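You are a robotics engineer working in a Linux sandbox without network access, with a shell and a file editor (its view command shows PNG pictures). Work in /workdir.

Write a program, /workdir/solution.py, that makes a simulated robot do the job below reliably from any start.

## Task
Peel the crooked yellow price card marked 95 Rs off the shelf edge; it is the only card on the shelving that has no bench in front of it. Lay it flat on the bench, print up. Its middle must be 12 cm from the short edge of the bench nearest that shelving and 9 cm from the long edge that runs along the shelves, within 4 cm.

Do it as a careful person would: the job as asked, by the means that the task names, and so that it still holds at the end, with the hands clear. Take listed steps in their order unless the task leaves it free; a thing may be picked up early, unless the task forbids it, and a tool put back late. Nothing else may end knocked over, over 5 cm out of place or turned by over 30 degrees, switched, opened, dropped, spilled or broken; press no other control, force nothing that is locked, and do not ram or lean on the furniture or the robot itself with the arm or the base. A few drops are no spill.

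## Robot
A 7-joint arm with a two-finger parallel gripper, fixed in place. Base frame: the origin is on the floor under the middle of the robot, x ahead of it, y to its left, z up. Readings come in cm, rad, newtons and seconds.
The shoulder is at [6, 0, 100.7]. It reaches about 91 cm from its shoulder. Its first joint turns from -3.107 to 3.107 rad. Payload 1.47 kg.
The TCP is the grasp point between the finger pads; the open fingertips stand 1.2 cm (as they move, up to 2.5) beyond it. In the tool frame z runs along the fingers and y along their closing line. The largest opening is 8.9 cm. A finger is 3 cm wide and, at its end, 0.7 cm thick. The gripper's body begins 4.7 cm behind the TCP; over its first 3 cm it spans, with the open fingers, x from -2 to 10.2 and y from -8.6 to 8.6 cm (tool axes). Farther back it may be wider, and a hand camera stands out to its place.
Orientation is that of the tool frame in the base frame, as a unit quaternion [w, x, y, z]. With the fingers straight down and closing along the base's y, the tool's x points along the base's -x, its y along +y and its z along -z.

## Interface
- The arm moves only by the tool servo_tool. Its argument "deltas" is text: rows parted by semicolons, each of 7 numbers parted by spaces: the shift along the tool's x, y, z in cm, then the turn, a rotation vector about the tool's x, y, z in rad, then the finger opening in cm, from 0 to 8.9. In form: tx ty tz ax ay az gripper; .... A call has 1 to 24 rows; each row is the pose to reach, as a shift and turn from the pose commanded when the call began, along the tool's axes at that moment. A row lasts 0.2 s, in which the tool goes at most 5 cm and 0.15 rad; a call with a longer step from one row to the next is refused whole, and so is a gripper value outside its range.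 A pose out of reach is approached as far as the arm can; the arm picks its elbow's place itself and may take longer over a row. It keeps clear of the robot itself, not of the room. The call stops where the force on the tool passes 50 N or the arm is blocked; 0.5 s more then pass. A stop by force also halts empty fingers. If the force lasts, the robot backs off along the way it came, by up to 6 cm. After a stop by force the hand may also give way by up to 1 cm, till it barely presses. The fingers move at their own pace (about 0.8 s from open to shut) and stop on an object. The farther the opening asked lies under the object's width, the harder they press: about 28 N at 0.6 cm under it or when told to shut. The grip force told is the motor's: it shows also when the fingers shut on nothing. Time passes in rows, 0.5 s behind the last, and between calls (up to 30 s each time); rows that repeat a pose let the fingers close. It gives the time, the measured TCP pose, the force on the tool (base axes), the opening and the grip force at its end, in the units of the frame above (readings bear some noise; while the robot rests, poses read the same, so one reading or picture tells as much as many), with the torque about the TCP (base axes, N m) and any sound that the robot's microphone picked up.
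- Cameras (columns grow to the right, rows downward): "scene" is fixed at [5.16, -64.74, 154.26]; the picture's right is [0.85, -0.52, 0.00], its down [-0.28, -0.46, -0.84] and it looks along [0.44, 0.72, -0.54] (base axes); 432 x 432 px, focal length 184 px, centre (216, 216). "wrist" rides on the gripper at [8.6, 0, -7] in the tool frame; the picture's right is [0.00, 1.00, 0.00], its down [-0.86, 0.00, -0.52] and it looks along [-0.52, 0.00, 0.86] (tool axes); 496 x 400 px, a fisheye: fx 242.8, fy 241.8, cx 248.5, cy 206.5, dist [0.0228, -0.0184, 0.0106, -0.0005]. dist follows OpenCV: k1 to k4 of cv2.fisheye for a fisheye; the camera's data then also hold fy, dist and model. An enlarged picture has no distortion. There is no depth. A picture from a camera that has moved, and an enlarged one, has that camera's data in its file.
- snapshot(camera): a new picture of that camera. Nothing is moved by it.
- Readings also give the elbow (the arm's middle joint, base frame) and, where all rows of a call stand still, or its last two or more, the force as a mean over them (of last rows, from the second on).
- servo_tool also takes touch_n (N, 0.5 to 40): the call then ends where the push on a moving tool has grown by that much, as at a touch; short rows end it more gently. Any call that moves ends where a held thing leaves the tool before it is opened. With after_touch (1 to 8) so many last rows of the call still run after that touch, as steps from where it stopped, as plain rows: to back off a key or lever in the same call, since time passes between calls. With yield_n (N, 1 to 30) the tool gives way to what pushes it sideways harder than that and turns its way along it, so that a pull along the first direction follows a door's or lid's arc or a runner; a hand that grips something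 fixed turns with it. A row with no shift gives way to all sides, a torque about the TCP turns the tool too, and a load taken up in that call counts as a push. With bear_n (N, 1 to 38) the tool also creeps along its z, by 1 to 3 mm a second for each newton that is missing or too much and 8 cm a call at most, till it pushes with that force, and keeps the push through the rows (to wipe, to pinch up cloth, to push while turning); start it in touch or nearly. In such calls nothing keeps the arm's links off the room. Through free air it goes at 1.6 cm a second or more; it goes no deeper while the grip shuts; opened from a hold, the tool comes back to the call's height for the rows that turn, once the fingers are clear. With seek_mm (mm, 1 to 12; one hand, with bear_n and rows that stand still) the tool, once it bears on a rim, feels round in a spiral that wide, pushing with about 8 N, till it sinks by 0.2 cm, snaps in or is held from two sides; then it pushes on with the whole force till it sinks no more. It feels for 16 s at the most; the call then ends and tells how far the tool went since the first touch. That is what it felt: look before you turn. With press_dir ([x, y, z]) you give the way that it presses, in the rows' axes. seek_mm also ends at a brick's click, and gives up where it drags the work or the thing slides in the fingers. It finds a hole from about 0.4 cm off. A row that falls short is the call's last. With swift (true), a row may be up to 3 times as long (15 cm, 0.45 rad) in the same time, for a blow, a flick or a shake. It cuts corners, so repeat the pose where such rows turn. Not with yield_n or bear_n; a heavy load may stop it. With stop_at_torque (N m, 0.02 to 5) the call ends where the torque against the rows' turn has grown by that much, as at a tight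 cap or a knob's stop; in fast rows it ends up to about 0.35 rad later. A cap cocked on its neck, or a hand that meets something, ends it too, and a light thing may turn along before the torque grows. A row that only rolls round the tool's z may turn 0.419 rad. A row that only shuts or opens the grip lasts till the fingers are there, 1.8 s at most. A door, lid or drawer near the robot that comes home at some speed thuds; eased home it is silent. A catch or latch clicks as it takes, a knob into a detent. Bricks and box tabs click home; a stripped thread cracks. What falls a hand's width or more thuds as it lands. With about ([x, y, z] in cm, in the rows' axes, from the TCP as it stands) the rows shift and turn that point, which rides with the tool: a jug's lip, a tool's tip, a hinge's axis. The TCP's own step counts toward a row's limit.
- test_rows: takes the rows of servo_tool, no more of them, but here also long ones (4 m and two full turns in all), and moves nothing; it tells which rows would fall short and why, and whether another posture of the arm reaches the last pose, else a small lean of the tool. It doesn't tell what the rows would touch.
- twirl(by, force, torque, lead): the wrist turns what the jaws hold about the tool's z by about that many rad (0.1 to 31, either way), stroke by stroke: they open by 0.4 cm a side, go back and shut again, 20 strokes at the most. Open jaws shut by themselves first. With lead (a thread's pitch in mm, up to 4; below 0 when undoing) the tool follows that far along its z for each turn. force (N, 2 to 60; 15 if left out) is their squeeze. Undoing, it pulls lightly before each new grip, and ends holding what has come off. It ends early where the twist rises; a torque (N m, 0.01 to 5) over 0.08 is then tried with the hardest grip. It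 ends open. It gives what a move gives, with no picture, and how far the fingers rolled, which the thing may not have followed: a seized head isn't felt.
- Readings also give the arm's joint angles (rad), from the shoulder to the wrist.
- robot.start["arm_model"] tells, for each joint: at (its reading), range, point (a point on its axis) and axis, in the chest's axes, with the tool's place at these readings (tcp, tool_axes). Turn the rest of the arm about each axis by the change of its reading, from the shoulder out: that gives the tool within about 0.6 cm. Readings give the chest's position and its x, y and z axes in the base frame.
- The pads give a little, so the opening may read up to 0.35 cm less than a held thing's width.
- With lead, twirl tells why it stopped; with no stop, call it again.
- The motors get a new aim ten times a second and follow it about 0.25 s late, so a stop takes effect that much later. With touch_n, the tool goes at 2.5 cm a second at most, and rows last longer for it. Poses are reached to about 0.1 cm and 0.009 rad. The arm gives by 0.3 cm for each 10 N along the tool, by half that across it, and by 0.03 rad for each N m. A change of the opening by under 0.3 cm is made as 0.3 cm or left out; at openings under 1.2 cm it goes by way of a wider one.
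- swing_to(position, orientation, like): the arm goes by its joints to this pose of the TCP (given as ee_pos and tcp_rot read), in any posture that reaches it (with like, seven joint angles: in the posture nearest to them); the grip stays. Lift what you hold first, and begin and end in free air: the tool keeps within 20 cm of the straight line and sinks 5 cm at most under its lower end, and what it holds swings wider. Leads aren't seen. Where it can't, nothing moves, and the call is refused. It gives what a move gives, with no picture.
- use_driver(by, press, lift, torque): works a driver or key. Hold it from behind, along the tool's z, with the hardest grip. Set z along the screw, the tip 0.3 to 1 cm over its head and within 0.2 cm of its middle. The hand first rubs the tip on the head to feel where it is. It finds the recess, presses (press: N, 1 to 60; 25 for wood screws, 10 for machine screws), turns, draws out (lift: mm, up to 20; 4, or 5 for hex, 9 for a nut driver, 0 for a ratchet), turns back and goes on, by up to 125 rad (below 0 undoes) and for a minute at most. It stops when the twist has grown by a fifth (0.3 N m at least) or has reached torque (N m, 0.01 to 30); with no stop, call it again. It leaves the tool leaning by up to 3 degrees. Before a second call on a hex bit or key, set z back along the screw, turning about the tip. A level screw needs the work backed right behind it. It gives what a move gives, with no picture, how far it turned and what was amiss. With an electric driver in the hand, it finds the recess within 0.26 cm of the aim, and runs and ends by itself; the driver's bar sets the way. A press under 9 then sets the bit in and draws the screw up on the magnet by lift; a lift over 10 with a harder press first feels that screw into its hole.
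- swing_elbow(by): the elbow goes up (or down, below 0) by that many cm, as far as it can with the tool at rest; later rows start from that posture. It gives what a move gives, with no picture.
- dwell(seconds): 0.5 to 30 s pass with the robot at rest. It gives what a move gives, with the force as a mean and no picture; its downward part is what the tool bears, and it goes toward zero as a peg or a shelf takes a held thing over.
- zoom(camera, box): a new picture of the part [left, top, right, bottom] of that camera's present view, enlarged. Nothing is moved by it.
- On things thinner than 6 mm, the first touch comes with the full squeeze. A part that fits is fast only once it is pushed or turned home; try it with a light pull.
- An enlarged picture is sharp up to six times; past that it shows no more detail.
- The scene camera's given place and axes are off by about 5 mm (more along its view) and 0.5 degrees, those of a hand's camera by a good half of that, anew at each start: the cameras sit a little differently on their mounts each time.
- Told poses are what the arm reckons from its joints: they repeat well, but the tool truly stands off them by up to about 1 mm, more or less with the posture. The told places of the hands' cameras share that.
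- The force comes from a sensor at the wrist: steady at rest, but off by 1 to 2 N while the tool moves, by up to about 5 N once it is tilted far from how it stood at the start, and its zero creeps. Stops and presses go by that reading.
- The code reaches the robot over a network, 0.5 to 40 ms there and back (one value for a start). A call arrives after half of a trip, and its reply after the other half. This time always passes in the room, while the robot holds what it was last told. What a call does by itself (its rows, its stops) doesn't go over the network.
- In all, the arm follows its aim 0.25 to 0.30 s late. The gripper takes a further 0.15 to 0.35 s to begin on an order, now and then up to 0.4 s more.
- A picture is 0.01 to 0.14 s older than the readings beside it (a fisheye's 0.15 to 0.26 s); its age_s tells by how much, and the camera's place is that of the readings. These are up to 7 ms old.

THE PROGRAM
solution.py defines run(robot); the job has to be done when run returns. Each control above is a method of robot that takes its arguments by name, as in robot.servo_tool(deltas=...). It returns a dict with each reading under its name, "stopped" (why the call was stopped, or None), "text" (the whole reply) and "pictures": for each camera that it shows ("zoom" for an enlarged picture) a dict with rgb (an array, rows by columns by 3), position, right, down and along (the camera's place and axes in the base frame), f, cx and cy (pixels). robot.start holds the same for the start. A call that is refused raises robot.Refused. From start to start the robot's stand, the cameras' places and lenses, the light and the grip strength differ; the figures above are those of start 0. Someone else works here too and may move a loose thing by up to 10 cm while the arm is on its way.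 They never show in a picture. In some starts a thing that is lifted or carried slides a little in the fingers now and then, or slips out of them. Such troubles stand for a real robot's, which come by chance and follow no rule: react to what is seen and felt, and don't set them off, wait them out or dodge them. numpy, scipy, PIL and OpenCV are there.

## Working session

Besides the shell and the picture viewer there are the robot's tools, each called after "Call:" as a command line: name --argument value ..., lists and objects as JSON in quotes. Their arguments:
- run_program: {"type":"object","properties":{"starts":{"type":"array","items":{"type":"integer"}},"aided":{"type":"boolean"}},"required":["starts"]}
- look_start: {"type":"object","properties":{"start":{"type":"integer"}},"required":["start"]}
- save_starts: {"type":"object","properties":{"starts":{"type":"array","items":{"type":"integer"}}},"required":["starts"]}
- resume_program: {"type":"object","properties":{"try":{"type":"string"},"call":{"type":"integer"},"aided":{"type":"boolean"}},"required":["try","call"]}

Start 0 reads:
clock: 0.0
ee_pos: [38.37, 27.45, 112.07]
tcp_rot: [0.0, 0.0, 1.0, 0.0]
force: [0.0, 0.0, 0.0]
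ft_torque: [0.0, 0.0, 0.0]
gripper_width: 8.88
grasp_force: 0.1
joint angles: [0.709, -0.168, -0.005, 1.78, 0.0, 1.527, -2.438]
elbow: [6.22, 0.21, 130.51]
chest position: [0.01, 0.0, 100.7]
chest axes: [[1.0, 0.0004, 0.0], [-0.0004, 1.0, 0.0], [0.0, 0.0, 1.0]]
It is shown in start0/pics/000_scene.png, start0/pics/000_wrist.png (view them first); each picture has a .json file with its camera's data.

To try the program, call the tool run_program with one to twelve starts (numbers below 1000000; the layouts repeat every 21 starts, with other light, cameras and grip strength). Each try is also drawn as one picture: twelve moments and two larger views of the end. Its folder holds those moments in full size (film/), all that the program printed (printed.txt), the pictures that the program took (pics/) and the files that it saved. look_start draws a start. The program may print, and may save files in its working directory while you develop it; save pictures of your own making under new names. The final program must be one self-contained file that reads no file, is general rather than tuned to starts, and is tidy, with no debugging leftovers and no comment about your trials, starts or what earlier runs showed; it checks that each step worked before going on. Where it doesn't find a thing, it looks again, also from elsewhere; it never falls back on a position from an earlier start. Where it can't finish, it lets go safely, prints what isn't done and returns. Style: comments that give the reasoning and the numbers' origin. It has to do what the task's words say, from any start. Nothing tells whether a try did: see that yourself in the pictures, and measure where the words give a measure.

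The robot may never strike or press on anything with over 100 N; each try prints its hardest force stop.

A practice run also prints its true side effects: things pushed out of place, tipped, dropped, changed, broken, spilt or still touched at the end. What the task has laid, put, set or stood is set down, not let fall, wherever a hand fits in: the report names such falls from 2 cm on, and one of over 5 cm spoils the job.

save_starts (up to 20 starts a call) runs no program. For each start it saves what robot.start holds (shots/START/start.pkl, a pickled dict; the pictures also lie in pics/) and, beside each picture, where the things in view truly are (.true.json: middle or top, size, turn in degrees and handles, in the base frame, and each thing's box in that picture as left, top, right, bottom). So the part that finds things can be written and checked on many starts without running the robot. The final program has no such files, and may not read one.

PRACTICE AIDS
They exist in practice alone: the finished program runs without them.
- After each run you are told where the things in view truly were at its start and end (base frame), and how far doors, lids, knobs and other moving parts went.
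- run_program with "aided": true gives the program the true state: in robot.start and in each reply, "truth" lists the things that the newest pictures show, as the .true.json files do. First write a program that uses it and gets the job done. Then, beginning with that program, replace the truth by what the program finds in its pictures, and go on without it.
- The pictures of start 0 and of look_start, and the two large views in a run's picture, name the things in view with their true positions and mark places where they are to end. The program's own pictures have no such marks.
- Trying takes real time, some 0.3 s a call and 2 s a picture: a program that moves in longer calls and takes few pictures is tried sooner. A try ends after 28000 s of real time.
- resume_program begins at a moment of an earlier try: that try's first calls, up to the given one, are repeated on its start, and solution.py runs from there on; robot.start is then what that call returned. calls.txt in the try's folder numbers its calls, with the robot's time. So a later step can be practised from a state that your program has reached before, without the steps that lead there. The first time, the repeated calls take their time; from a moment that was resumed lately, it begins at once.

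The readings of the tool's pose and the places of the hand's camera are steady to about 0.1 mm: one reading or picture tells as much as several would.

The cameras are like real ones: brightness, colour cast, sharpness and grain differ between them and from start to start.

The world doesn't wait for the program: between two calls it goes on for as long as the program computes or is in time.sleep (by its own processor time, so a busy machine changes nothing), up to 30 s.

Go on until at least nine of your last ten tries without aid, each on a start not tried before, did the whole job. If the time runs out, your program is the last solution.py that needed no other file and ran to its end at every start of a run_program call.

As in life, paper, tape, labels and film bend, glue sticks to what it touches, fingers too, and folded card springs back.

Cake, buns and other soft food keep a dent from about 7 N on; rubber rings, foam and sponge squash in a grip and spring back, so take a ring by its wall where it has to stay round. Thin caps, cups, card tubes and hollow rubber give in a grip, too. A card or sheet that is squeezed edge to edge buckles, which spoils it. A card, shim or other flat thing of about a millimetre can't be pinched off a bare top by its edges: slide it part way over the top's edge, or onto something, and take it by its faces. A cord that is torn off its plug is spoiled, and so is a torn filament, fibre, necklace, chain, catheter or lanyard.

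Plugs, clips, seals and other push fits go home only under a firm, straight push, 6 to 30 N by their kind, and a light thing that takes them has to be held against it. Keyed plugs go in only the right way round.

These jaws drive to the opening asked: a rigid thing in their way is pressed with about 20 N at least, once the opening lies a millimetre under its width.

```bash
cd /workdir; ls -laR . | head -50; cat start0/pics/*.json; nproc; free -g; python3 -c "import cv2, scipy, numpy; print(cv2.__version__, scipy.__version__, numpy.__version__)"
```

```text
.:
total 16
drwxr-xr-x  4 agent agent 4096 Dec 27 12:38 .
drwxr-xr-x 22 root  root  4096 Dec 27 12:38 ..
drwxr-xr-x  2 agent agent 4096 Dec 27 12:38 pics
drwxr-xr-x  3 agent agent 4096 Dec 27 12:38 start0

./pics:
total 8
drwxr-xr-x 2 agent agent 4096 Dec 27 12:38 .
drwxr-xr-x 4 agent agent 4096 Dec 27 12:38 ..

./start0:
total 12
drwxr-xr-x 3 agent agent 4096 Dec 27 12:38 .
drwxr-xr-x 4 agent agent 4096 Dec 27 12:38 ..
drwxr-xr-x 2 agent agent 4096 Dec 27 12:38 pics

./start0/pics:
total 584
drwxr-xr-x 2 agent agent   4096 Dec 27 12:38 .
drwxr-xr-x 3 agent agent   4096 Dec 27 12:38 ..
-rw-r--r-- 1 agent agent    196 Jan  1  1970 000_scene.json
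-rw-r--r-- 1 agent agent 317073 Jan  1  1970 000_scene.png
-rw-r--r-- 1 agent agent    271 Jan  1  1970 000_wrist.json
-rw-r--r-- 1 agent agent 260761 Jan  1  1970 000_wrist.png
{"position": [5.16, -64.74, 154.26], "right": [0.8547, -0.5191, 0.0], "down": [-0.2813, -0.4631, -0.8405], "along": [0.4364, 0.7184, -0.5418], "f": 184.0, "cx": 216.0, "cy": 216.0, "age_s": 0.035}{"position": [29.72, 27.48, 119.08], "right": [-0.0008, 1.0, -0.0004], "down": [0.8557, 0.0009, 0.5175], "along": [0.5175, 0.0001, -0.8557], "f": 242.8, "cx": 248.5, "cy": 206.5, "fy": 241.8, "dist": [0.0228, -0.0184, 0.0106, -0.0005], "model": "fisheye", "age_s": 0.214}2
               total        used        free      shared  buff/cache   available
Mem:               3           0           3           0           0           3
Swap:              0           0           0
4.12.0 1.16.1 2.3.5
```

View /workdir/start0/pics/000_scene.png

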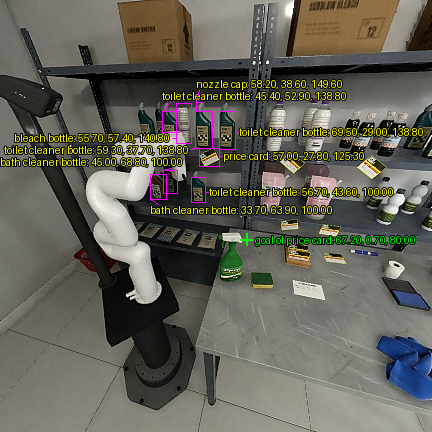

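View /workdir/start0/pics/000_wrist.png

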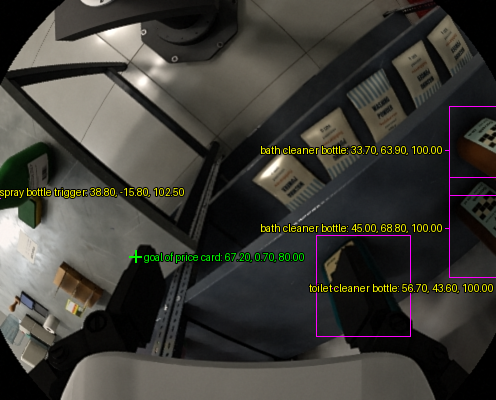

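Call:
save_starts --starts '[0,1,2,3,4,5,6,7,8,9,10,11,12,13,14,15,16,17,18,19]'

```text
shots/0: start.pkl, pics/000_scene.true.json, pics/000_wrist.true.json
shots/1: start.pkl, pics/000_scene.true.json, pics/000_wrist.true.json
shots/2: start.pkl, pics/000_scene.true.json, pics/000_wrist.true.json
shots/3: start.pkl, pics/000_scene.true.json, pics/000_wrist.true.json
shots/4: start.pkl, pics/000_scene.true.json, pics/000_wrist.true.json
shots/5: start.pkl, pics/000_scene.true.json, pics/000_wrist.true.json
shots/6: start.pkl, pics/000_scene.true.json, pics/000_wrist.true.json
shots/7: start.pkl, pics/000_scene.true.json, pics/000_wrist.true.json
shots/8: start.pkl, pics/000_scene.true.json, pics/000_wrist.true.json
shots/9: start.pkl, pics/000_scene.true.json, pics/000_wrist.true.json
shots/10: start.pkl, pics/000_scene.true.json, pics/000_wrist.true.json
shots/11: start.pkl, pics/000_scene.true.json, pics/000_wrist.true.json
shots/12: start.pkl, pics/000_scene.true.json, pics/000_wrist.true.json
shots/13: start.pkl, pics/000_scene.true.json, pics/000_wrist.true.json
shots/14: start.pkl, pics/000_scene.true.json, pics/000_wrist.true.json
shots/15: start.pkl, pics/000_scene.true.json, pics/000_wrist.true.json
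shots/16: start.pkl, pics/000_scene.true.json, pics/000_wrist.true.json
shots/17: start.pkl, pics/000_scene.true.json, pics/000_wrist.true.json
shots/18: start.pkl, pics/000_scene.true.json, pics/000_wrist.true.json
shots/19: start.pkl, pics/000_scene.true.json, pics/000_wrist.true.json
```

Call:
look_start --start 1

```text
clock: 0.0
ee_pos: [39.16, 1.14, 104.73]
tcp_rot: [-0.001, 0.0, 1.0, 0.0]
force: [0.0, 0.0, 0.0]
ft_torque: [0.0, 0.0, 0.0]
gripper_width: 8.87
grasp_force: 0.1
joint angles: [1.236, -0.867, -0.806, 2.238, -0.583, 1.587, -2.508]
elbow: [3.0, -20.11, 122.41]
chest position: [-0.0, -0.02, 100.71]
chest axes: [[1.0, 0.0004, 0.0], [-0.0004, 1.0, 0.0], [0.0, 0.0, 1.0]]
pictures: runs/002_start1/pics/000_scene.png, runs/002_start1/pics/000_wrist.png
```

```bash
cd /workdir; ls -R shots/0 runs; cat shots/0/pics/*.true.json; python3 -c "
import pickle
d=pickle.load(open('shots/0/start.pkl','rb'))
for k,v in d.items():
    if k=='pictures':
        for c,p in v.items():
            print(c,{a:(b if a!='rgb' else b.shape) for a,b in p.items()})
    else: print(k,v)
"
```

```text
runs:
002_start1

runs/002_start1:
pics

runs/002_start1/pics:
000_scene.json
000_scene.png
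000_wrist.json
000_wrist.png

shots/0:
pics
start.pkl

shots/0/pics:
000_scene.json
000_scene.png
000_scene.true.json
000_wrist.json
000_wrist.png
000_wrist.true.json
{"time_s": 0.0, "things": [{"name": "price card", "centre": [57.0, 27.8, 125.3], "size": [9.8, 7.2, 0.1], "yaw": -45.0, "tilt": 90, "foot_top_z": [119.8, 130.7], "box": [199, 148, 219, 166]}, {"name": "pricing bench top", "top": [97.6, -50.9, 80.0], "size": [134.0, 43.0], "yaw": -45.0}, {"name": "toilet cleaner bottle", "centre": [56.7, 43.6, 100.0], "size": [8.9, 4.3, 20.0], "yaw": -35.0, "tilt": 0, "foot_top_z": [90.0, 110.0], "box": [191, 177, 205, 202]}, {"name": "toilet cleaner bottle", "centre": [59.3, 37.7, 138.8], "size": [8.9, 4.3, 20.0], "yaw": -39.0, "tilt": 0, "foot_top_z": [128.8, 148.8], "box": [195, 111, 212, 148]}, {"name": "toilet cleaner bottle", "centre": [45.4, 52.9, 138.8], "size": [8.9, 4.3, 20.0], "yaw": -42.0, "tilt": 0, "foot_top_z": [128.8, 148.8], "box": [162, 111, 179, 132]}, {"name": "bath cleaner bottle", "centre": [33.7, 63.9, 100.0], "size": [8.9, 4.3, 20.0], "yaw": -48.0, "tilt": 0, "foot_top_z": [90.0, 110.0], "box": [150, 174, 166, 199]}, {"name": "toilet cleaner bottle", "centre": [69.5, 29.0, 138.8], "size": [8.9, 4.3, 20.0], "yaw": -37.0, "tilt": 0, "foot_top_z": [128.8, 148.8], "box": [219, 111, 235, 149]}, {"name": "nozzle cap", "centre": [58.2, 38.6, 149.6], "size": [3.8, 3.3, 4.0], "yaw": -39.0, "tilt": 0, "foot_top_z": [147.5, 151.6], "box": [196, 102, 203, 111]}, {"name": "bleach bottle", "centre": [55.7, 57.4, 140.8], "size": [8.0, 7.6, 24.0], "yaw": -15.0, "tilt": 0, "foot_top_z": [128.8, 152.8], "box": [176, 103, 191, 143]}, {"name": "bath cleaner bottle", "centre": [45.0, 68.8, 100.0], "size": [8.9, 4.3, 20.0], "yaw": -37.0, "tilt": 0, "foot_top_z": [90.0, 110.0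], "box": [163, 170, 177, 193]}, {"name": "spray bottle trigger", "centre": [38.8, -15.8, 102.5], "handles": [[38.1, -15.5, 102.0]], "moves": "turns", "axis": [-0.42, -0.91, 0.0], "pivot": [39.1, -15.9, 104.8], "now": -0.0, "shut_open": [0.0, 20.0]}]}{"time_s": 0.0, "things": [{"name": "price card", "centre": [57.0, 27.8, 125.3], "size": [9.8, 7.2, 0.1], "yaw": -45.0, "tilt": 90, "foot_top_z": [119.8, 130.7]}, {"name": "pricing bench top", "top": [97.6, -50.9, 80.0], "size": [134.0, 43.0], "yaw": -45.0}, {"name": "toilet cleaner bottle", "centre": [56.7, 43.6, 100.0], "size": [8.9, 4.3, 20.0], "yaw": -35.0, "tilt": 0, "foot_top_z": [90.0, 110.0], "box": [316, 235, 410, 336]}, {"name": "toilet cleaner bottle", "centre": [59.3, 37.7, 138.8], "size": [8.9, 4.3, 20.0], "yaw": -39.0, "tilt": 0, "foot_top_z": [128.8, 148.8]}, {"name": "toilet cleaner bottle", "centre": [45.4, 52.9, 138.8], "size": [8.9, 4.3, 20.0], "yaw": -42.0, "tilt": 0, "foot_top_z": [128.8, 148.8]}, {"name": "bath cleaner bottle", "centre": [33.7, 63.9, 100.0], "size": [8.9, 4.3, 20.0], "yaw": -48.0, "tilt": 0, "foot_top_z": [90.0, 110.0], "box": [449, 106, 529, 195]}, {"name": "toilet cleaner bottle", "centre": [69.5, 29.0, 138.8], "size": [8.9, 4.3, 20.0], "yaw": -37.0, "tilt": 0, "foot_top_z": [128.8, 148.8]}, {"name": "nozzle cap", "centre": [58.2, 38.6, 149.6], "size": [3.8, 3.3, 4.0], "yaw": -39.0, "tilt": 0, "foot_top_z": [147.5, 151.6]}, {"name": "bleach bottle", "centre": [55.7, 57.4, 140.8], "size": [8.0, 7.6, 24.0], "yaw": -15.0, "tilt": 0, "foot_top_z": [128.8, 152.8]}, {"name": "bath cleaner bottle", "centre": [45.0, 68.8, 100.0], "size": [8.9, 4.3, 20.0], "yaw": -37.0, "tilt": 0, "foot_top_z": [90.0, 110.0], "box": [449, 177, 529, 277]}, {"name": "spray bottle trigger", "centre": [38.8, -15.8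, 102.5], "handles": [[38.1, -15.5, 102.0]], "moves": "turns", "axis": [-0.42, -0.91, 0.0], "pivot": [39.1, -15.9, 104.8], "now": -0.0, "shut_open": [0.0, 20.0], "box": [-32, 189, -25, 199]}]}stopped None
text clock: 0.0
ee_pos: [38.37, 27.45, 112.07]
tcp_rot: [0.0, 0.0, 1.0, 0.0]
force: [0.0, 0.0, 0.0]
ft_torque: [0.0, 0.0, 0.0]
gripper_width: 8.88
grasp_force: 0.1
joint angles: [0.709, -0.168, -0.005, 1.78, 0.0, 1.527, -2.438]
elbow: [6.22, 0.21, 130.51]
chest position: [0.01, 0.0, 100.7]
chest axes: [[1.0, 0.0004, 0.0], [-0.0004, 1.0, 0.0], [0.0, 0.0, 1.0]]
clock 0.0
ee_pos [38.37, 27.45, 112.07]
tcp_rot [0.0, 0.0, 1.0, 0.0]
force [0.0, 0.0, 0.0]
ft_torque [0.0, 0.0, 0.0]
gripper_width 8.88
grasp_force 0.1
joint angles [0.709, -0.168, -0.005, 1.78, 0.0, 1.527, -2.438]
elbow [6.22, 0.21, 130.51]
chest position [0.01, 0.0, 100.7]
chest axes [[1.0, 0.0004, 0.0], [-0.0004, 1.0, 0.0], [0.0, 0.0, 1.0]]
scene {'position': array([  5.16, -64.74, 154.26]), 'right': array([ 0.8547, -0.5191,  0.    ]), 'down': array([-0.2813, -0.4631, -0.8405]), 'along': array([ 0.4364,  0.7184, -0.5418]), 'f': 184.0, 'cx': 216.0, 'cy': 216.0, 'age_s': 0.035, 'rgb': (432, 432, 3)}
wrist {'position': array([ 29.72,  27.48, 119.08]), 'right': array([-8.e-04,  1.e+00, -4.e-04]), 'down': array([0.8557, 0.0009, 0.5175]), 'along': array([ 5.175e-01,  1.000e-04, -8.557e-01]), 'f': 242.8, 'cx': 248.5, 'cy': 206.5, 'fy': 241.8, 'dist': array([ 0.0228, -0.0184,  0.0106, -0.0005]), 'model': 'fisheye', 'age_s': 0.214, 'rgb': (400, 496, 3)}
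arm_model {'at': [0.70791, -0.1679, -0.00471, 1.78111, -0.0007, 1.52769, -2.43822], 'range': [[-3.05433, 3.05433], [-2.02458, 2.05949], [-3.05433, 3.05433], [-0.05236, 3.15905], [-3.05433, 3.05433], [-1.65806, 3.10669], [-3.05433, 3.05433]], 'point': [[6.0, 0.0, 0.0], [6.0, 0.0, 0.0], [2.28, -3.18, 28.89], [6.23, 0.16, 29.77], [32.58, 22.5, 36.06], [32.58, 22.5, 36.06], [38.38, 27.43, 26.36]], 'axis': [[0.0, 0.0, 1.0], [-0.6503, 0.7597, 0.0], [-0.127, -0.1087, 0.9859], [-0.6468, 0.7627, 0.0008], [0.762, 0.6462, -0.0424], [-0.6468, 0.7626, 0.0001], [0.0006, 0.0006, -1.0]], 'slides': [False, False, False, False, False, False, False], 'tcp': [38.39, 27.43, 11.38], 'tool_axes': [[-1.0, 0.0, -0.0005], [0.0, 1.0, 0.0006], [0.0006, 0.0006, -1.0]]}
```

Call:
save_starts --starts '[20,21,22,23,24,25,26,27,28,29,30,31,32,33,34,35,36,37,38,39]'

```text
start 20: the simulator could not run this start; take another
shots/21: start.pkl, pics/000_scene.true.json, pics/000_wrist.true.json
shots/22: start.pkl, pics/000_scene.true.json, pics/000_wrist.true.json
shots/23: start.pkl, pics/000_scene.true.json, pics/000_wrist.true.json
shots/24: start.pkl, pics/000_scene.true.json, pics/000_wrist.true.json
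shots/25: start.pkl, pics/000_scene.true.json, pics/000_wrist.true.json
shots/26: start.pkl, pics/000_scene.true.json, pics/000_wrist.true.json
shots/27: start.pkl, pics/000_scene.true.json, pics/000_wrist.true.json
shots/28: start.pkl, pics/000_scene.true.json, pics/000_wrist.true.json
shots/29: start.pkl, pics/000_scene.true.json, pics/000_wrist.true.json
shots/30: start.pkl, pics/000_scene.true.json, pics/000_wrist.true.json
shots/31: start.pkl, pics/000_scene.true.json, pics/000_wrist.true.json
shots/32: start.pkl, pics/000_scene.true.json, pics/000_wrist.true.json
shots/33: start.pkl, pics/000_scene.true.json, pics/000_wrist.true.json
shots/34: start.pkl, pics/000_scene.true.json, pics/000_wrist.true.json
shots/35: start.pkl, pics/000_scene.true.json, pics/000_wrist.true.json
shots/36: start.pkl, pics/000_scene.true.json, pics/000_wrist.true.json
shots/37: start.pkl, pics/000_scene.true.json, pics/000_wrist.true.json
shots/38: start.pkl, pics/000_scene.true.json, pics/000_wrist.true.json
shots/39: start.pkl, pics/000_scene.true.json, pics/000_wrist.true.json
```

```bash
cd /workdir; mkdir -p dev; cat > dev/summ.py <<'E'
import pickle, json, numpy as np, cv2, os
ims=[]
for s in range(40):
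    if not os.path.exists(f'shots/{s}/start.pkl'): continue
    d=pickle.load(open(f'shots/{s}/start.pkl','rb'))
    t=json.load(open(f'shots/{s}/pics/000_scene.true.json'))
    c=[x for x in t['things'] if x['name']=='price card'][0]
    b=[x for x in t['things'] if 'bench' in x['name']][0]
    sc=d['pictures']['scene']
    print(s,c['centre'],c['yaw'],c['foot_top_z'],c['size'],c.get('box'),'|',b['top'],b['size'],b['yaw'],'|',d['ee_pos'],d['tcp_rot'],sc['position'],sc['along'],sc['f'], d['chest position'] if 'chest position' in d else '')
E
python3 dev/summ.py
python3 - <<'E'
import cv2, numpy as np, os
for k,ss in enumerate([range(0,9),range(9,18),range(18,28)]):
    ims=[]
    for s in ss:
        f=f'/workdir/shots/{s}/pics/000_scene.png'
        if not os.path.exists(f): continue
        im=cv2.imread(f); im=cv2.resize(im,(600,600),interpolation=cv2.INTER_CUBIC); cv2.putText(im,str(s),(10,30),0,1,(0,0,255),2); ims.append(im)
    cv2.imwrite(f'/workdir/dev/m{k}.png',np.vstack([np.hstack(ims[i:i+3]) for i in range(0,9,3)]))
E
```

```text
0 [57.0, 27.8, 125.3] -45.0 [119.8, 130.7] [9.8, 7.2, 0.1] [199, 148, 219, 166] | [97.6, -50.9, 80.0] [134.0, 43.0] -45.0 | [38.37, 27.45, 112.07] [0.0, 0.0, 1.0, 0.0] [  5.16 -64.74 154.26] [ 0.4364  0.7184 -0.5418] 184.0 [0.01, 0.0, 100.7]
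1 [64.1, 34.8, 125.3] -45.0 [119.8, 130.7] [9.8, 7.2, 0.1] [123, 149, 132, 184] | [104.7, -43.8, 80.0] [134.0, 43.0] -45.0 | [39.16, 1.14, 104.73] [-0.001, 0.0, 1.0, 0.0] [  5.16  64.78 154.22] [ 0.4352 -0.6072 -0.6647] 182.4 [-0.0, -0.02, 100.71]
2 [60.5, 31.3, 125.3] -45.0 [119.8, 130.7] [9.8, 7.2, 0.1] [105, 167, 116, 204] | [101.1, -47.3, 80.0] [134.0, 43.0] -45.0 | [46.65, -25.25, 108.57] [-0.001, -0.002, 1.0, 0.001] [  5.15  64.72 138.32] [ 0.4448 -0.8068 -0.3889] 181.4 [-0.01, -0.01, 100.68]
3 [57.0, 27.8, 125.3] -45.0 [119.8, 130.7] [9.8, 7.2, 0.1] [224, 127, 238, 164] | [97.6, -50.9, 80.0] [134.0, 43.0] -45.0 | [46.53, -26.13, 102.83] [-0.001, 0.0, 1.0, 0.0] [  5.22  49.92 154.19] [ 0.6221 -0.2081 -0.7548] 175.9 [0.01, -0.0, 100.69]
4 [64.1, 34.8, 125.3] -45.0 [119.8, 130.7] [9.8, 7.2, 0.1] [213, 131, 223, 162] | [104.7, -43.8, 80.0] [134.0, 43.0] -45.0 | [39.22, -24.59, 105.5] [0.0, 0.0, 1.0, 0.001] [  5.22  64.89 154.2 ] [ 0.6238 -0.3021 -0.7209] 164.1 [-0.01, 0.0, 100.73]
5 [60.6, 31.3, 125.3] -45.0 [119.8, 130.7] [9.8, 7.2, 0.1] [127, 179, 145, 231] | [101.1, -47.4, 80.0] [134.0, 43.0] -45.0 | [39.19, -0.91, 107.76] [0.0, 0.001, 1.0, 0.001] [ 22.21  49.75 138.32] [ 0.5861 -0.7133 -0.3844] 178.0 [0.01, -0.0, 100.7]
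6 [57.0, 27.8, 125.3] -45.0 [119.8, 130.7] [9.8, 7.2, 0.1] [135, 159, 152, 200] | [97.6, -50.9, 80.0] [134.0, 43.0] -45.0 | [44.14, -30.07, 103.92] [0.0, -0.001, 1.0, 0.0] [  5.24  49.78 138.31] [ 0.6573 -0.6282 -0.4164] 185.8 [-0.01, 0.01, 100.72]
7 [64.1, 34.8, 125.3] -45.0 [119.8, 130.7] [9.8, 7.2, 0.1] [174, 200, 184, 229] | [104.7, -43.8, 80.0] [134.0, 43.0] -45.0 | [34.62, -21.16, 110.95] [0.0, 0.0, 1.0, 0.001] [  5.27  64.78 138.39] [ 0.7607 -0.6156 -0.2058] 173.5 [0.0, 0.01, 100.69]
8 [60.5, 31.3, 125.3] -45.0 [119.8, 130.7] [9.8, 7.2, 0.1] [172, 164, 188, 212] | [101.1, -47.3, 80.0] [134.0, 43.0] -45.0 | [41.7, 19.98, 106.67] [0.0, 0.001, 1.0, 0.0] [ 22.25  49.81 138.3 ] [ 0.7136 -0.542  -0.4439] 177.0 [0.01, 0.0, 100.71]
9 [57.0, 27.8, 125.3] -45.0 [119.8, 130.7] [9.8, 7.2, 0.1] [183, 138, 188, 173] | [97.6, -50.9, 80.0] [134.0, 43.0] -45.0 | [45.15, 10.19, 104.13] [0.0, 0.0, 1.0, 0.0] [  5.19  64.81 154.22] [ 0.5334 -0.5242 -0.6638] 194.7 [0.02, -0.01, 100.7]
10 [64.1, 34.8, 125.3] -45.0 [119.8, 130.7] [9.8, 7.2, 0.1] [149, 108, 156, 157] | [104.7, -43.8, 80.0] [134.0, 43.0] -45.0 | [42.52, 6.16, 103.76] [0.0, 0.0, 1.0, 0.0] [ 22.16  64.78 138.24] [ 0.4661 -0.6287 -0.6225] 183.0 [-0.01, 0.01, 100.7]
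11 [60.6, 31.3, 125.3] -45.0 [119.8, 130.7] [9.8, 7.2, 0.1] [105, 203, 115, 241] | [101.1, -47.4, 80.0] [134.0, 43.0] -45.0 | [27.76, -24.92, 103.77] [0.0, 0.0, 1.0, 0.0] [  5.17  64.7  138.39] [ 0.4677 -0.8627 -0.1924] 185.7 [0.01, -0.01, 100.71]
12 [57.0, 27.8, 125.3] -45.0 [119.8, 130.7] [9.8, 7.2, 0.1] [133, 204, 139, 241] | [97.6, -50.9, 80.0] [134.0, 43.0] -45.0 | [33.81, 12.45, 112.46] [0.0, 0.0, 1.0, 0.0] [  5.18  64.7  138.39] [ 0.5046 -0.8452 -0.1762] 186.6 [0.02, 0.0, 100.72]
13 [64.1, 34.8, 125.3] -45.0 [119.8, 130.7] [9.8, 7.2, 0.1] [157, 190, 175, 227] | [104.7, -43.8, 80.0] [134.0, 43.0] -45.0 | [38.21, -2.55, 107.8] [0.002, 0.001, 1.0, 0.002] [  5.27  49.85 154.29] [ 0.7615 -0.4364 -0.4792] 204.9 [0.0, 0.02, 100.72]
14 [60.5, 31.3, 125.3] -45.0 [119.8, 130.7] [9.8, 7.2, 0.1] [190, 224, 198, 252] | [101.1, -47.3, 80.0] [134.0, 43.0] -45.0 | [37.86, 11.45, 105.22] [0.0, 0.0, 1.0, 0.0] [  5.28  64.78 138.43] [ 0.7826 -0.6181 -0.074 ] 170.1 [-0.02, -0.01, 100.7]
15 [57.0, 27.8, 125.3] -45.0 [119.8, 130.7] [9.8, 7.2, 0.1] [170, 204, 184, 241] | [97.6, -50.9, 80.0] [134.0, 43.0] -45.0 | [41.58, -27.7, 102.02] [0.0, -0.001, 1.0, 0.0] [  5.26  49.82 154.3 ] [ 0.7351 -0.5178 -0.4375] 191.6 [0.02, -0.01, 100.7]
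16 [64.1, 34.8, 125.3] -45.0 [119.8, 130.7] [9.8, 7.2, 0.1] [116, 208, 129, 243] | [104.7, -43.8, 80.0] [134.0, 43.0] -45.0 | [42.96, -31.78, 103.23] [0.001, -0.001, 1.0, -0.001] [  5.2   64.72 138.41] [ 0.5647 -0.8098 -0.1591] 177.2 [-0.01, 0.01, 100.71]
17 [60.5, 31.3, 125.3] -45.0 [119.8, 130.7] [9.8, 7.2, 0.1] [136, 140, 145, 180] | [101.1, -47.3, 80.0] [134.0, 43.0] -45.0 | [37.41, 11.57, 107.14] [0.0, 0.001, 1.0, 0.0] [  5.2   64.75 138.29] [ 0.5462 -0.6988 -0.4619] 196.0 [-0.02, -0.0, 100.71]
18 [64.1, 34.8, 125.3] -45.0 [119.8, 130.7] [9.8, 7.2, 0.1] [121, 132, 131, 177] | [104.7, -43.8, 80.0] [134.0, 43.0] -45.0 | [25.38, 29.63, 109.1] [0.0, -0.002, 1.0, -0.002] [ 22.14  64.74 138.25] [ 0.3784 -0.7251 -0.5753] 169.4 [-0.01, 0.01, 100.68]
19 [60.5, 31.3, 125.3] -45.0 [119.8, 130.7] [9.8, 7.2, 0.1] [170, 240, 184, 272] | [101.1, -47.3, 80.0] [134.0, 43.0] -45.0 | [37.68, -31.86, 110.94] [0.001, 0.0, 1.0, 0.0] [  5.28  49.81 154.38] [ 0.8045 -0.5465 -0.2326] 162.4 [0.0, -0.01, 100.71]
21 [57.0, 27.8, 125.3] -45.0 [119.8, 130.7] [9.8, 7.2, 0.1] [183, 200, 189, 236] | [97.6, -50.9, 80.0] [134.0, 43.0] -45.0 | [47.15, -25.1, 106.56] [0.001, -0.002, 1.0, 0.0] [  5.25  64.76 138.38] [ 0.7026 -0.683  -0.1996] 212.2 [-0.01, 0.01, 100.7]
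22 [64.1, 34.8, 125.3] -45.0 [119.8, 130.7] [9.8, 7.2, 0.1] [111, 211, 133, 267] | [104.7, -43.8, 80.0] [134.0, 43.0] -45.0 | [44.86, 0.65, 105.18] [0.001, 0.0, 1.0, -0.001] [ 40.08  49.76 154.21] [ 0.2413 -0.6783 -0.694 ] 190.7 [-0.0, 0.01, 100.71]
23 [60.5, 31.3, 125.3] -45.0 [119.8, 130.7] [9.8, 7.2, 0.1] [172, 115, 198, 141] | [101.1, -47.3, 80.0] [134.0, 43.0] -45.0 | [38.0, 9.39, 106.82] [0.0, -0.002, 1.0, 0.002] [ 22.16 -64.73 138.29] [ 0.434   0.7652 -0.4755] 223.6 [0.01, 0.0, 100.69]
24 [57.0, 27.8, 125.3] -45.0 [119.8, 130.7] [9.8, 7.2, 0.1] [107, 227, 124, 267] | [97.6, -50.9, 80.0] [134.0, 43.0] -45.0 | [43.9, -6.16, 102.94] [-0.001, 0.001, 1.0, 0.001] [  5.2   49.71 138.43] [ 0.5653 -0.8199 -0.0905] 163.1 [0.01, -0.01, 100.71]
25 [64.1, 34.8, 125.3] -45.0 [119.8, 130.7] [9.8, 7.2, 0.1] [179, 190, 187, 237] | [104.7, -43.8, 80.0] [134.0, 43.0] -45.0 | [36.06, 29.07, 108.33] [0.001, 0.0, 1.0, 0.001] [ 22.24  64.76 138.37] [ 0.694  -0.6763 -0.2471] 208.8 [-0.0, -0.0, 100.7]
26 [60.5, 31.3, 125.3] -45.0 [119.8, 130.7] [9.8, 7.2, 0.1] [221, 170, 229, 200] | [101.1, -47.3, 80.0] [134.0, 43.0] -45.0 | [29.66, 34.46, 106.23] [0.0, -0.001, 1.0, 0.0] [  5.29  64.84 138.33] [ 0.8166 -0.4432 -0.3696] 171.3 [0.01, 0.01, 100.69]
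27 [57.0, 27.8, 125.3] -45.0 [119.8, 130.7] [9.8, 7.2, 0.1] [144, 178, 159, 246] | [97.6, -50.9, 80.0] [134.0, 43.0] -45.0 | [42.96, -11.97, 109.14] [0.001, 0.002, 1.0, 0.0] [ 22.22  49.75 138.34] [ 0.6191 -0.7101 -0.3353] 221.3 [-0.0, 0.01, 100.7]
28 [64.1, 34.8, 125.3] -45.0 [119.8, 130.7] [9.8, 7.2, 0.1] [111, 184, 119, 231] | [104.7, -43.8, 80.0] [134.0, 43.0] -45.0 | [35.06, 40.23, 111.59] [0.0, 0.0, 1.0, 0.0] [ 22.15  64.7  138.35] [ 0.4097 -0.8569 -0.3127] 187.7 [-0.01, 0.0, 100.72]
29 [60.6, 31.3, 125.3] -45.0 [119.8, 130.7] [9.8, 7.2, 0.1] [133, 108, 144, 161] | [101.1, -47.4, 80.0] [134.0, 43.0] -45.0 | [35.41, 29.82, 112.12] [0.0, 0.0, 1.0, -0.001] [ 22.14  64.75 138.25] [ 0.3851 -0.6974 -0.6044] 194.4 [-0.01, 0.01, 100.69]Traceback (most recent call last):
  File "/workdir/dev/summ.py", line 8, in <module>
    b=[x for x in t['things'] if 'bench' in x['name']][0]
      ~~~~~~~~~~~~~~~~~~~~~~~~~~~~~~~~~~~~~~~~~~~~~~~~^^^
IndexError: list index out of range
```

View /workdir/dev/m0.png

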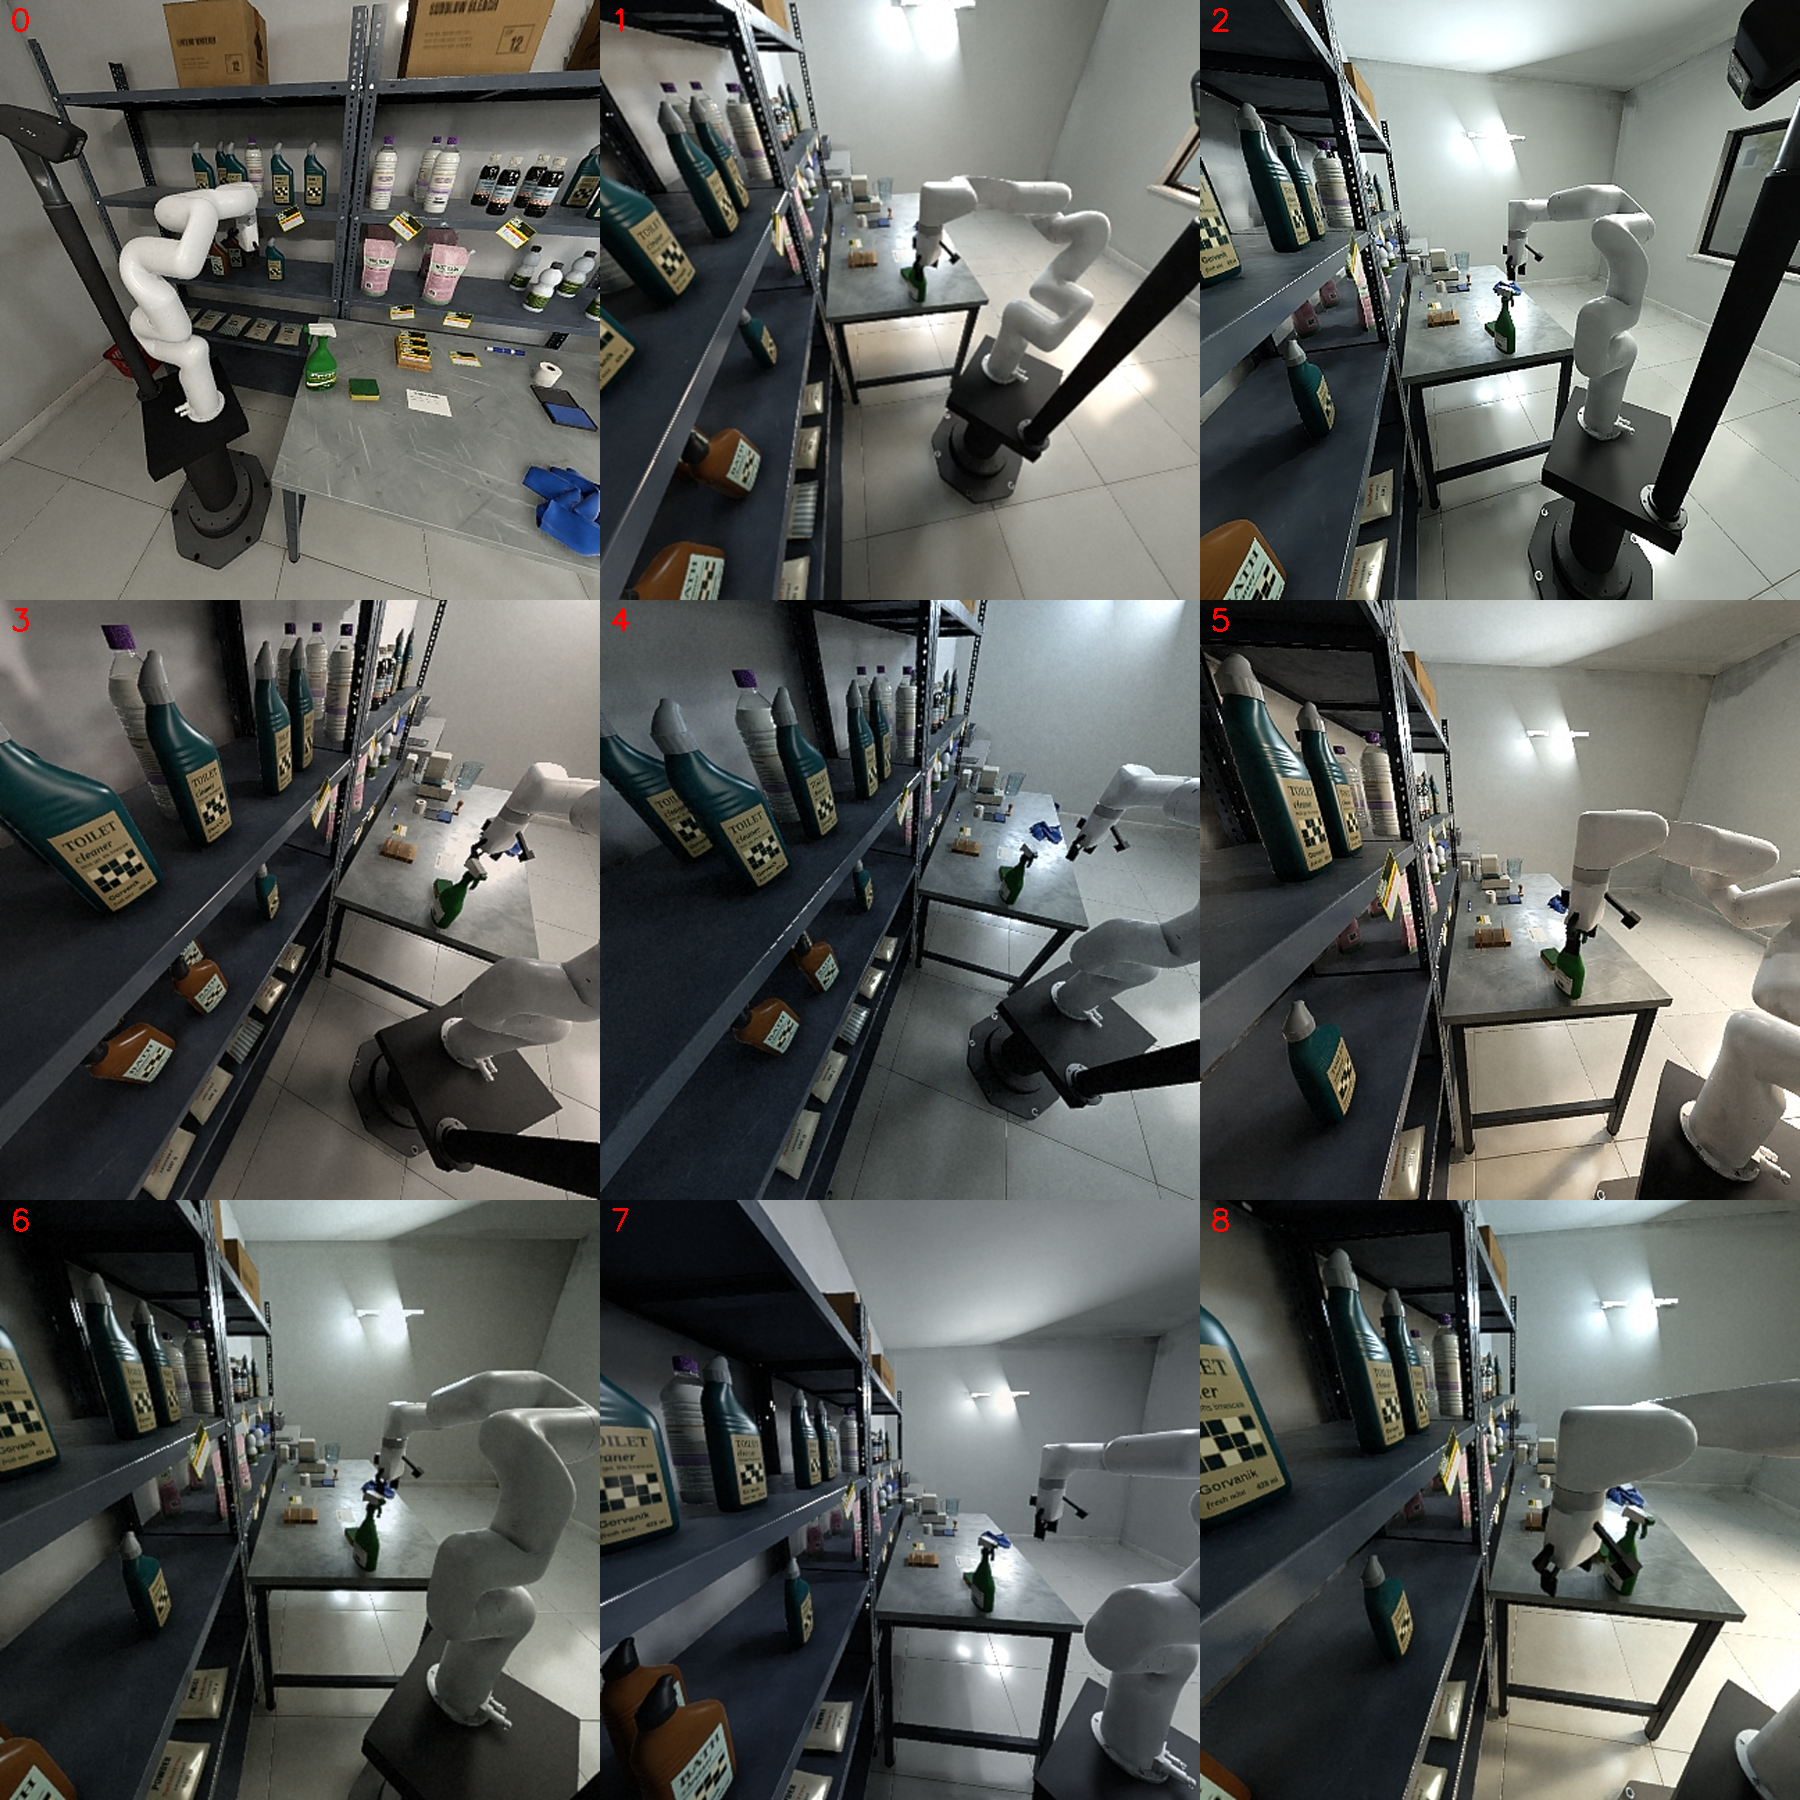

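```bash
cd /workdir; cat > dev/summ.py <<'E'
import pickle, json, numpy as np, cv2, os
for s in range(30,40):
    if not os.path.exists(f'shots/{s}/start.pkl'): continue
    d=pickle.load(open(f'shots/{s}/start.pkl','rb'))
    t=json.load(open(f'shots/{s}/pics/000_scene.true.json'))
    c=[x for x in t['things'] if x['name']=='price card'][0]
    sc=d['pictures']['scene']
    print(s,c['centre'],c['yaw'],c['foot_top_z'],c['size'],c.get('box'),'|',d['ee_pos'],d['tcp_rot'],sc['position'],sc['along'],sc['f'])
for s in [1,2,3,4,30]:
    t=json.load(open(f'shots/{s}/pics/000_scene.true.json'))
    print(s)
    for x in t['things']: print('   ',x)
E
python3 dev/summ.py
python3 - <<'E'
import cv2, numpy as np, os
ims=[]
for s in range(12):
    f=f'/workdir/shots/{s}/pics/000_wrist.png'
    im=cv2.imread(f); cv2.putText(im,str(s),(10,30),0,1,(0,0,255),2); ims.append(im)
cv2.imwrite(f'/workdir/dev/w.png',np.vstack([np.hstack(ims[i:i+3]) for i in range(0,12,3)]))
E
```

```text
30 [57.0, 27.8, 125.3] -45.0 [119.8, 130.7] [9.8, 7.2, 0.1] [314, 116, 336, 140] | [36.74, -5.19, 110.84] [0.001, -0.001, 1.0, 0.0] [ 39.92 -64.75 154.22] [-0.2256  0.6912 -0.6865] 190.0
31 [64.1, 34.8, 125.3] -45.0 [119.8, 130.7] [9.8, 7.2, 0.1] [166, 183, 186, 202] | [39.34, 36.1, 107.32] [0.001, 0.0, 1.0, -0.001] [ 22.2  -64.72 138.37] [ 0.5568  0.7913 -0.2526] 184.7
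32 [60.5, 31.3, 125.3] -45.0 [119.8, 130.7] [9.8, 7.2, 0.1] [189, 106, 211, 130] | [37.6, 18.7, 108.91] [0.0, 0.0, 1.0, 0.0] [ 22.13 -64.74 138.26] [ 0.3602  0.7361 -0.5731] 186.1
33 [57.0, 27.8, 125.3] -45.0 [119.8, 130.7] [9.8, 7.2, 0.1] [117, 199, 124, 237] | [51.16, -0.71, 102.39] [0.0, 0.0, 1.0, 0.0] [  5.16  64.69 138.39] [ 0.4608 -0.8615 -0.213 ] 193.2
34 [64.1, 34.8, 125.3] -45.0 [119.8, 130.7] [9.8, 7.2, 0.1] [92, 114, 124, 142] | [38.15, -8.08, 108.53] [0.0, 0.0, 1.0, -0.001] [ 22.21 -49.84 154.22] [ 0.595   0.4415 -0.6716] 203.5
35 [60.5, 31.3, 125.3] -45.0 [119.8, 130.7] [9.8, 7.2, 0.1] [119, 183, 139, 239] | [39.04, 24.64, 111.2] [0.0, -0.001, 1.0, 0.0] [ 22.21  49.74 138.33] [ 0.6002 -0.7243 -0.3394] 189.9
36 [57.0, 27.8, 125.3] -45.0 [119.8, 130.7] [9.8, 7.2, 0.1] [124, 166, 132, 199] | [42.05, -10.22, 110.06] [0.0, -0.001, 1.0, 0.001] [  5.13  64.74 154.24] [ 0.3545 -0.7119 -0.6062] 188.2
37 [64.1, 34.8, 125.3] -45.0 [119.8, 130.7] [9.8, 7.2, 0.1] [114, 200, 124, 234] | [40.67, -15.37, 103.45] [-0.001, 0.001, 1.0, 0.0] [  5.17  64.73 154.3 ] [ 0.4791 -0.7564 -0.4454] 182.2
38 [60.6, 31.3, 125.3] -45.0 [119.8, 130.7] [9.8, 7.2, 0.1] [140, 141, 148, 181] | [35.51, -16.33, 105.85] [-0.001, 0.001, 1.0, 0.001] [  5.17  64.78 154.23] [ 0.4812 -0.5991 -0.6399] 217.6
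39 [64.1, 34.8, 125.3] -45.0 [119.8, 130.7] [9.8, 7.2, 0.1] [157, 173, 177, 213] | [52.9, 5.82, 104.56] [0.001, 0.0, 1.0, 0.0] [  5.27  49.86 154.27] [ 0.7524 -0.4005 -0.523 ] 223.3
1
    {'name': 'price card', 'centre': [64.1, 34.8, 125.3], 'size': [9.8, 7.2, 0.1], 'yaw': -45.0, 'tilt': 90, 'foot_top_z': [119.8, 130.7], 'box': [123, 149, 132, 184]}
    {'name': 'pricing bench top', 'top': [104.7, -43.8, 80.0], 'size': [134.0, 43.0], 'yaw': -45.0}
    {'name': 'spray bottle', 'centre': [49.1, -10.2, 93.5], 'size': [11.1, 5.8, 27.0], 'yaw': -25.0, 'tilt': 0, 'foot_top_z': [80.0, 107.0], 'box': [221, 178, 236, 218]}
    {'name': 'sponge', 'centre': [60.1, -20.5, 81.6], 'corners': [[65.5, -20.4, 80.3], [58.0, -15.5, 80.3], [54.7, -20.6, 80.3], [62.2, -25.4, 82.9]], 'top_z': 83.2, 'box': [216, 192, 225, 204]}
2
    {'name': 'price card', 'centre': [60.5, 31.3, 125.3], 'size': [9.8, 7.2, 0.1], 'yaw': -45.0, 'tilt': 90, 'foot_top_z': [119.8, 130.7], 'box': [105, 167, 116, 204]}
    {'name': 'pricing bench top', 'top': [101.1, -47.3, 80.0], 'size': [134.0, 43.0], 'yaw': -45.0}
    {'name': 'spray bottle trigger', 'centre': [42.3, -12.2, 102.5], 'handles': [[41.7, -11.9, 102.0]], 'moves': 'turns', 'axis': [-0.42, -0.91, 0.0], 'pivot': [42.7, -12.4, 104.8], 'now': -0.0, 'shut_open': [0.0, 20.0]}
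    {'name': 'spray bottle', 'centre': [45.6, -13.8, 93.5], 'size': [11.1, 5.8, 27.0], 'yaw': -25.0, 'tilt': 0, 'foot_top_z': [80.0, 107.0], 'box': [212, 206, 228, 255]}
    {'name': 'sponge', 'centre': [56.6, -24.0, 81.6], 'corners': [[62.0, -23.9, 80.3], [54.4, -19.1, 80.3], [51.2, -24.1, 80.3], [58.7, -29.0, 82.9]], 'top_z': 83.2, 'box': [205, 231, 213, 243]}
    {'name': 'stock card', 'centre': [72.1, -38.2, 80.0], 'size': [12.7, 7.6, 0.1], 'yaw': -45.0, 'tilt': 0, 'foot_top_z': [80.0, 80.1], 'box': [197, 222, 211, 230]}
    {'name': 'price card', 'centre': [81.5, -24.5, 84.4], 'size': [9.8, 7.2, 0.1], 'yaw': -45.0, 'tilt': 86, 'foot_top_z': [80.8, 88.0]}
3
    {'name': 'price card', 'centre': [57.0, 27.8, 125.3], 'size': [9.8, 7.2, 0.1], 'yaw': -45.0, 'tilt': 90, 'foot_top_z': [119.8, 130.7], 'box': [224, 127, 238, 164]}
    {'name': 'pricing bench top', 'top': [97.6, -50.9, 80.0], 'size': [134.0, 43.0], 'yaw': -45.0}
    {'name': 'spray bottle trigger', 'centre': [38.8, -15.8, 102.5], 'handles': [[38.1, -15.5, 102.0]], 'moves': 'turns', 'axis': [-0.42, -0.91, 0.0], 'pivot': [39.1, -16.0, 104.8], 'now': -0.0, 'shut_open': [0.0, 20.0], 'box': [337, 200, 346, 209]}
    {'name': 'spray bottle', 'centre': [42.1, -17.3, 93.5], 'size': [11.1, 5.8, 27.0], 'yaw': -25.0, 'tilt': 0, 'foot_top_z': [80.0, 107.0], 'box': [310, 186, 351, 237]}
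    {'name': 'sponge', 'centre': [53.0, -27.6, 81.6], 'corners': [[58.4, -27.5, 80.3], [50.9, -22.6, 80.3], [47.6, -27.6, 80.3], [55.2, -32.5, 82.9]], 'top_z': 83.2, 'box': [312, 200, 326, 215]}
    {'name': 'stock card', 'centre': [68.6, -41.7, 80.0], 'size': [12.7, 7.6, 0.1], 'yaw': -45.0, 'tilt': 0, 'foot_top_z': [80.0, 80.1], 'box': [313, 182, 327, 197]}
    {'name': 'price card', 'centre': [78.0, -28.1, 84.4], 'size': [9.8, 7.2, 0.1], 'yaw': -45.0, 'tilt': 86, 'foot_top_z': [80.8, 88.0]}
    {'name': 'price card', 'centre': [81.5, -24.6, 84.4], 'size': [9.8, 7.2, 0.1], 'yaw': -45.0, 'tilt': 86, 'foot_top_z': [80.8, 88.0]}
    {'name': 'card block', 'centre': [81.3, -24.7, 81.3], 'size': [11.6, 15.0, 2.6], 'yaw': -45.0, 'tilt': 0, 'foot_top_z': [80.0, 82.6], 'box': [273, 171, 301, 190]}
    {'name': 'blank price card', 'centre': [85.0, -21.0, 84.4], 'size': [9.8, 7.2, 0.1], 'yaw': -45.0, 'tilt': 86, 'foot_top_z': [80.8, 88.0]}
4
    {'name': 'price card', 'centre': [64.1, 34.8, 125.3], 'size': [9.8, 7.2, 0.1], 'yaw': -45.0, 'tilt': 90, 'foot_top_z': [119.8, 130.7], 'box': [213, 131, 223, 162]}
    {'name': 'pricing bench top', 'top': [104.7, -43.8, 80.0], 'size': [134.0, 43.0], 'yaw': -45.0}
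    {'name': 'spray bottle trigger', 'centre': [45.8, -8.7, 102.5], 'handles': [[45.2, -8.4, 102.0]], 'moves': 'turns', 'axis': [-0.42, -0.91, 0.0], 'pivot': [46.2, -8.9, 104.8], 'now': -0.0, 'shut_open': [0.0, 20.0]}
    {'name': 'spray bottle', 'centre': [49.1, -10.2, 93.5], 'size': [11.1, 5.8, 27.0], 'yaw': -25.0, 'tilt': 0, 'foot_top_z': [80.0, 107.0], 'box': [287, 175, 316, 220]}
    {'name': 'sponge', 'centre': [60.1, -20.5, 81.6], 'corners': [[65.5, -20.4, 80.3], [58.0, -15.5, 80.3], [54.7, -20.6, 80.3], [62.2, -25.4, 82.9]], 'top_z': 83.2, 'box': [287, 191, 297, 203]}
30
    {'name': 'price card', 'centre': [57.0, 27.8, 125.3], 'size': [9.8, 7.2, 0.1], 'yaw': -45.0, 'tilt': 90, 'foot_top_z': [119.8, 130.7], 'box': [314, 116, 336, 140]}
    {'name': 'spray bottle trigger', 'centre': [38.8, -15.8, 102.5], 'handles': [[38.1, -15.5, 102.0]], 'moves': 'turns', 'axis': [-0.42, -0.91, 0.0], 'pivot': [39.1, -15.9, 104.8], 'now': -0.0, 'shut_open': [0.0, 20.0]}
    {'name': 'spray bottle', 'centre': [42.1, -17.3, 93.5], 'size': [11.1, 5.8, 27.0], 'yaw': -25.0, 'tilt': 0, 'foot_top_z': [80.0, 107.0], 'box': [245, 218, 277, 277]}
    {'name': 'sponge', 'centre': [53.0, -27.6, 81.6], 'corners': [[58.4, -27.5, 80.3], [50.9, -22.6, 80.3], [47.7, -27.6, 80.3], [55.2, -32.5, 82.9]], 'top_z': 83.2, 'box': [266, 282, 297, 313]}
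```

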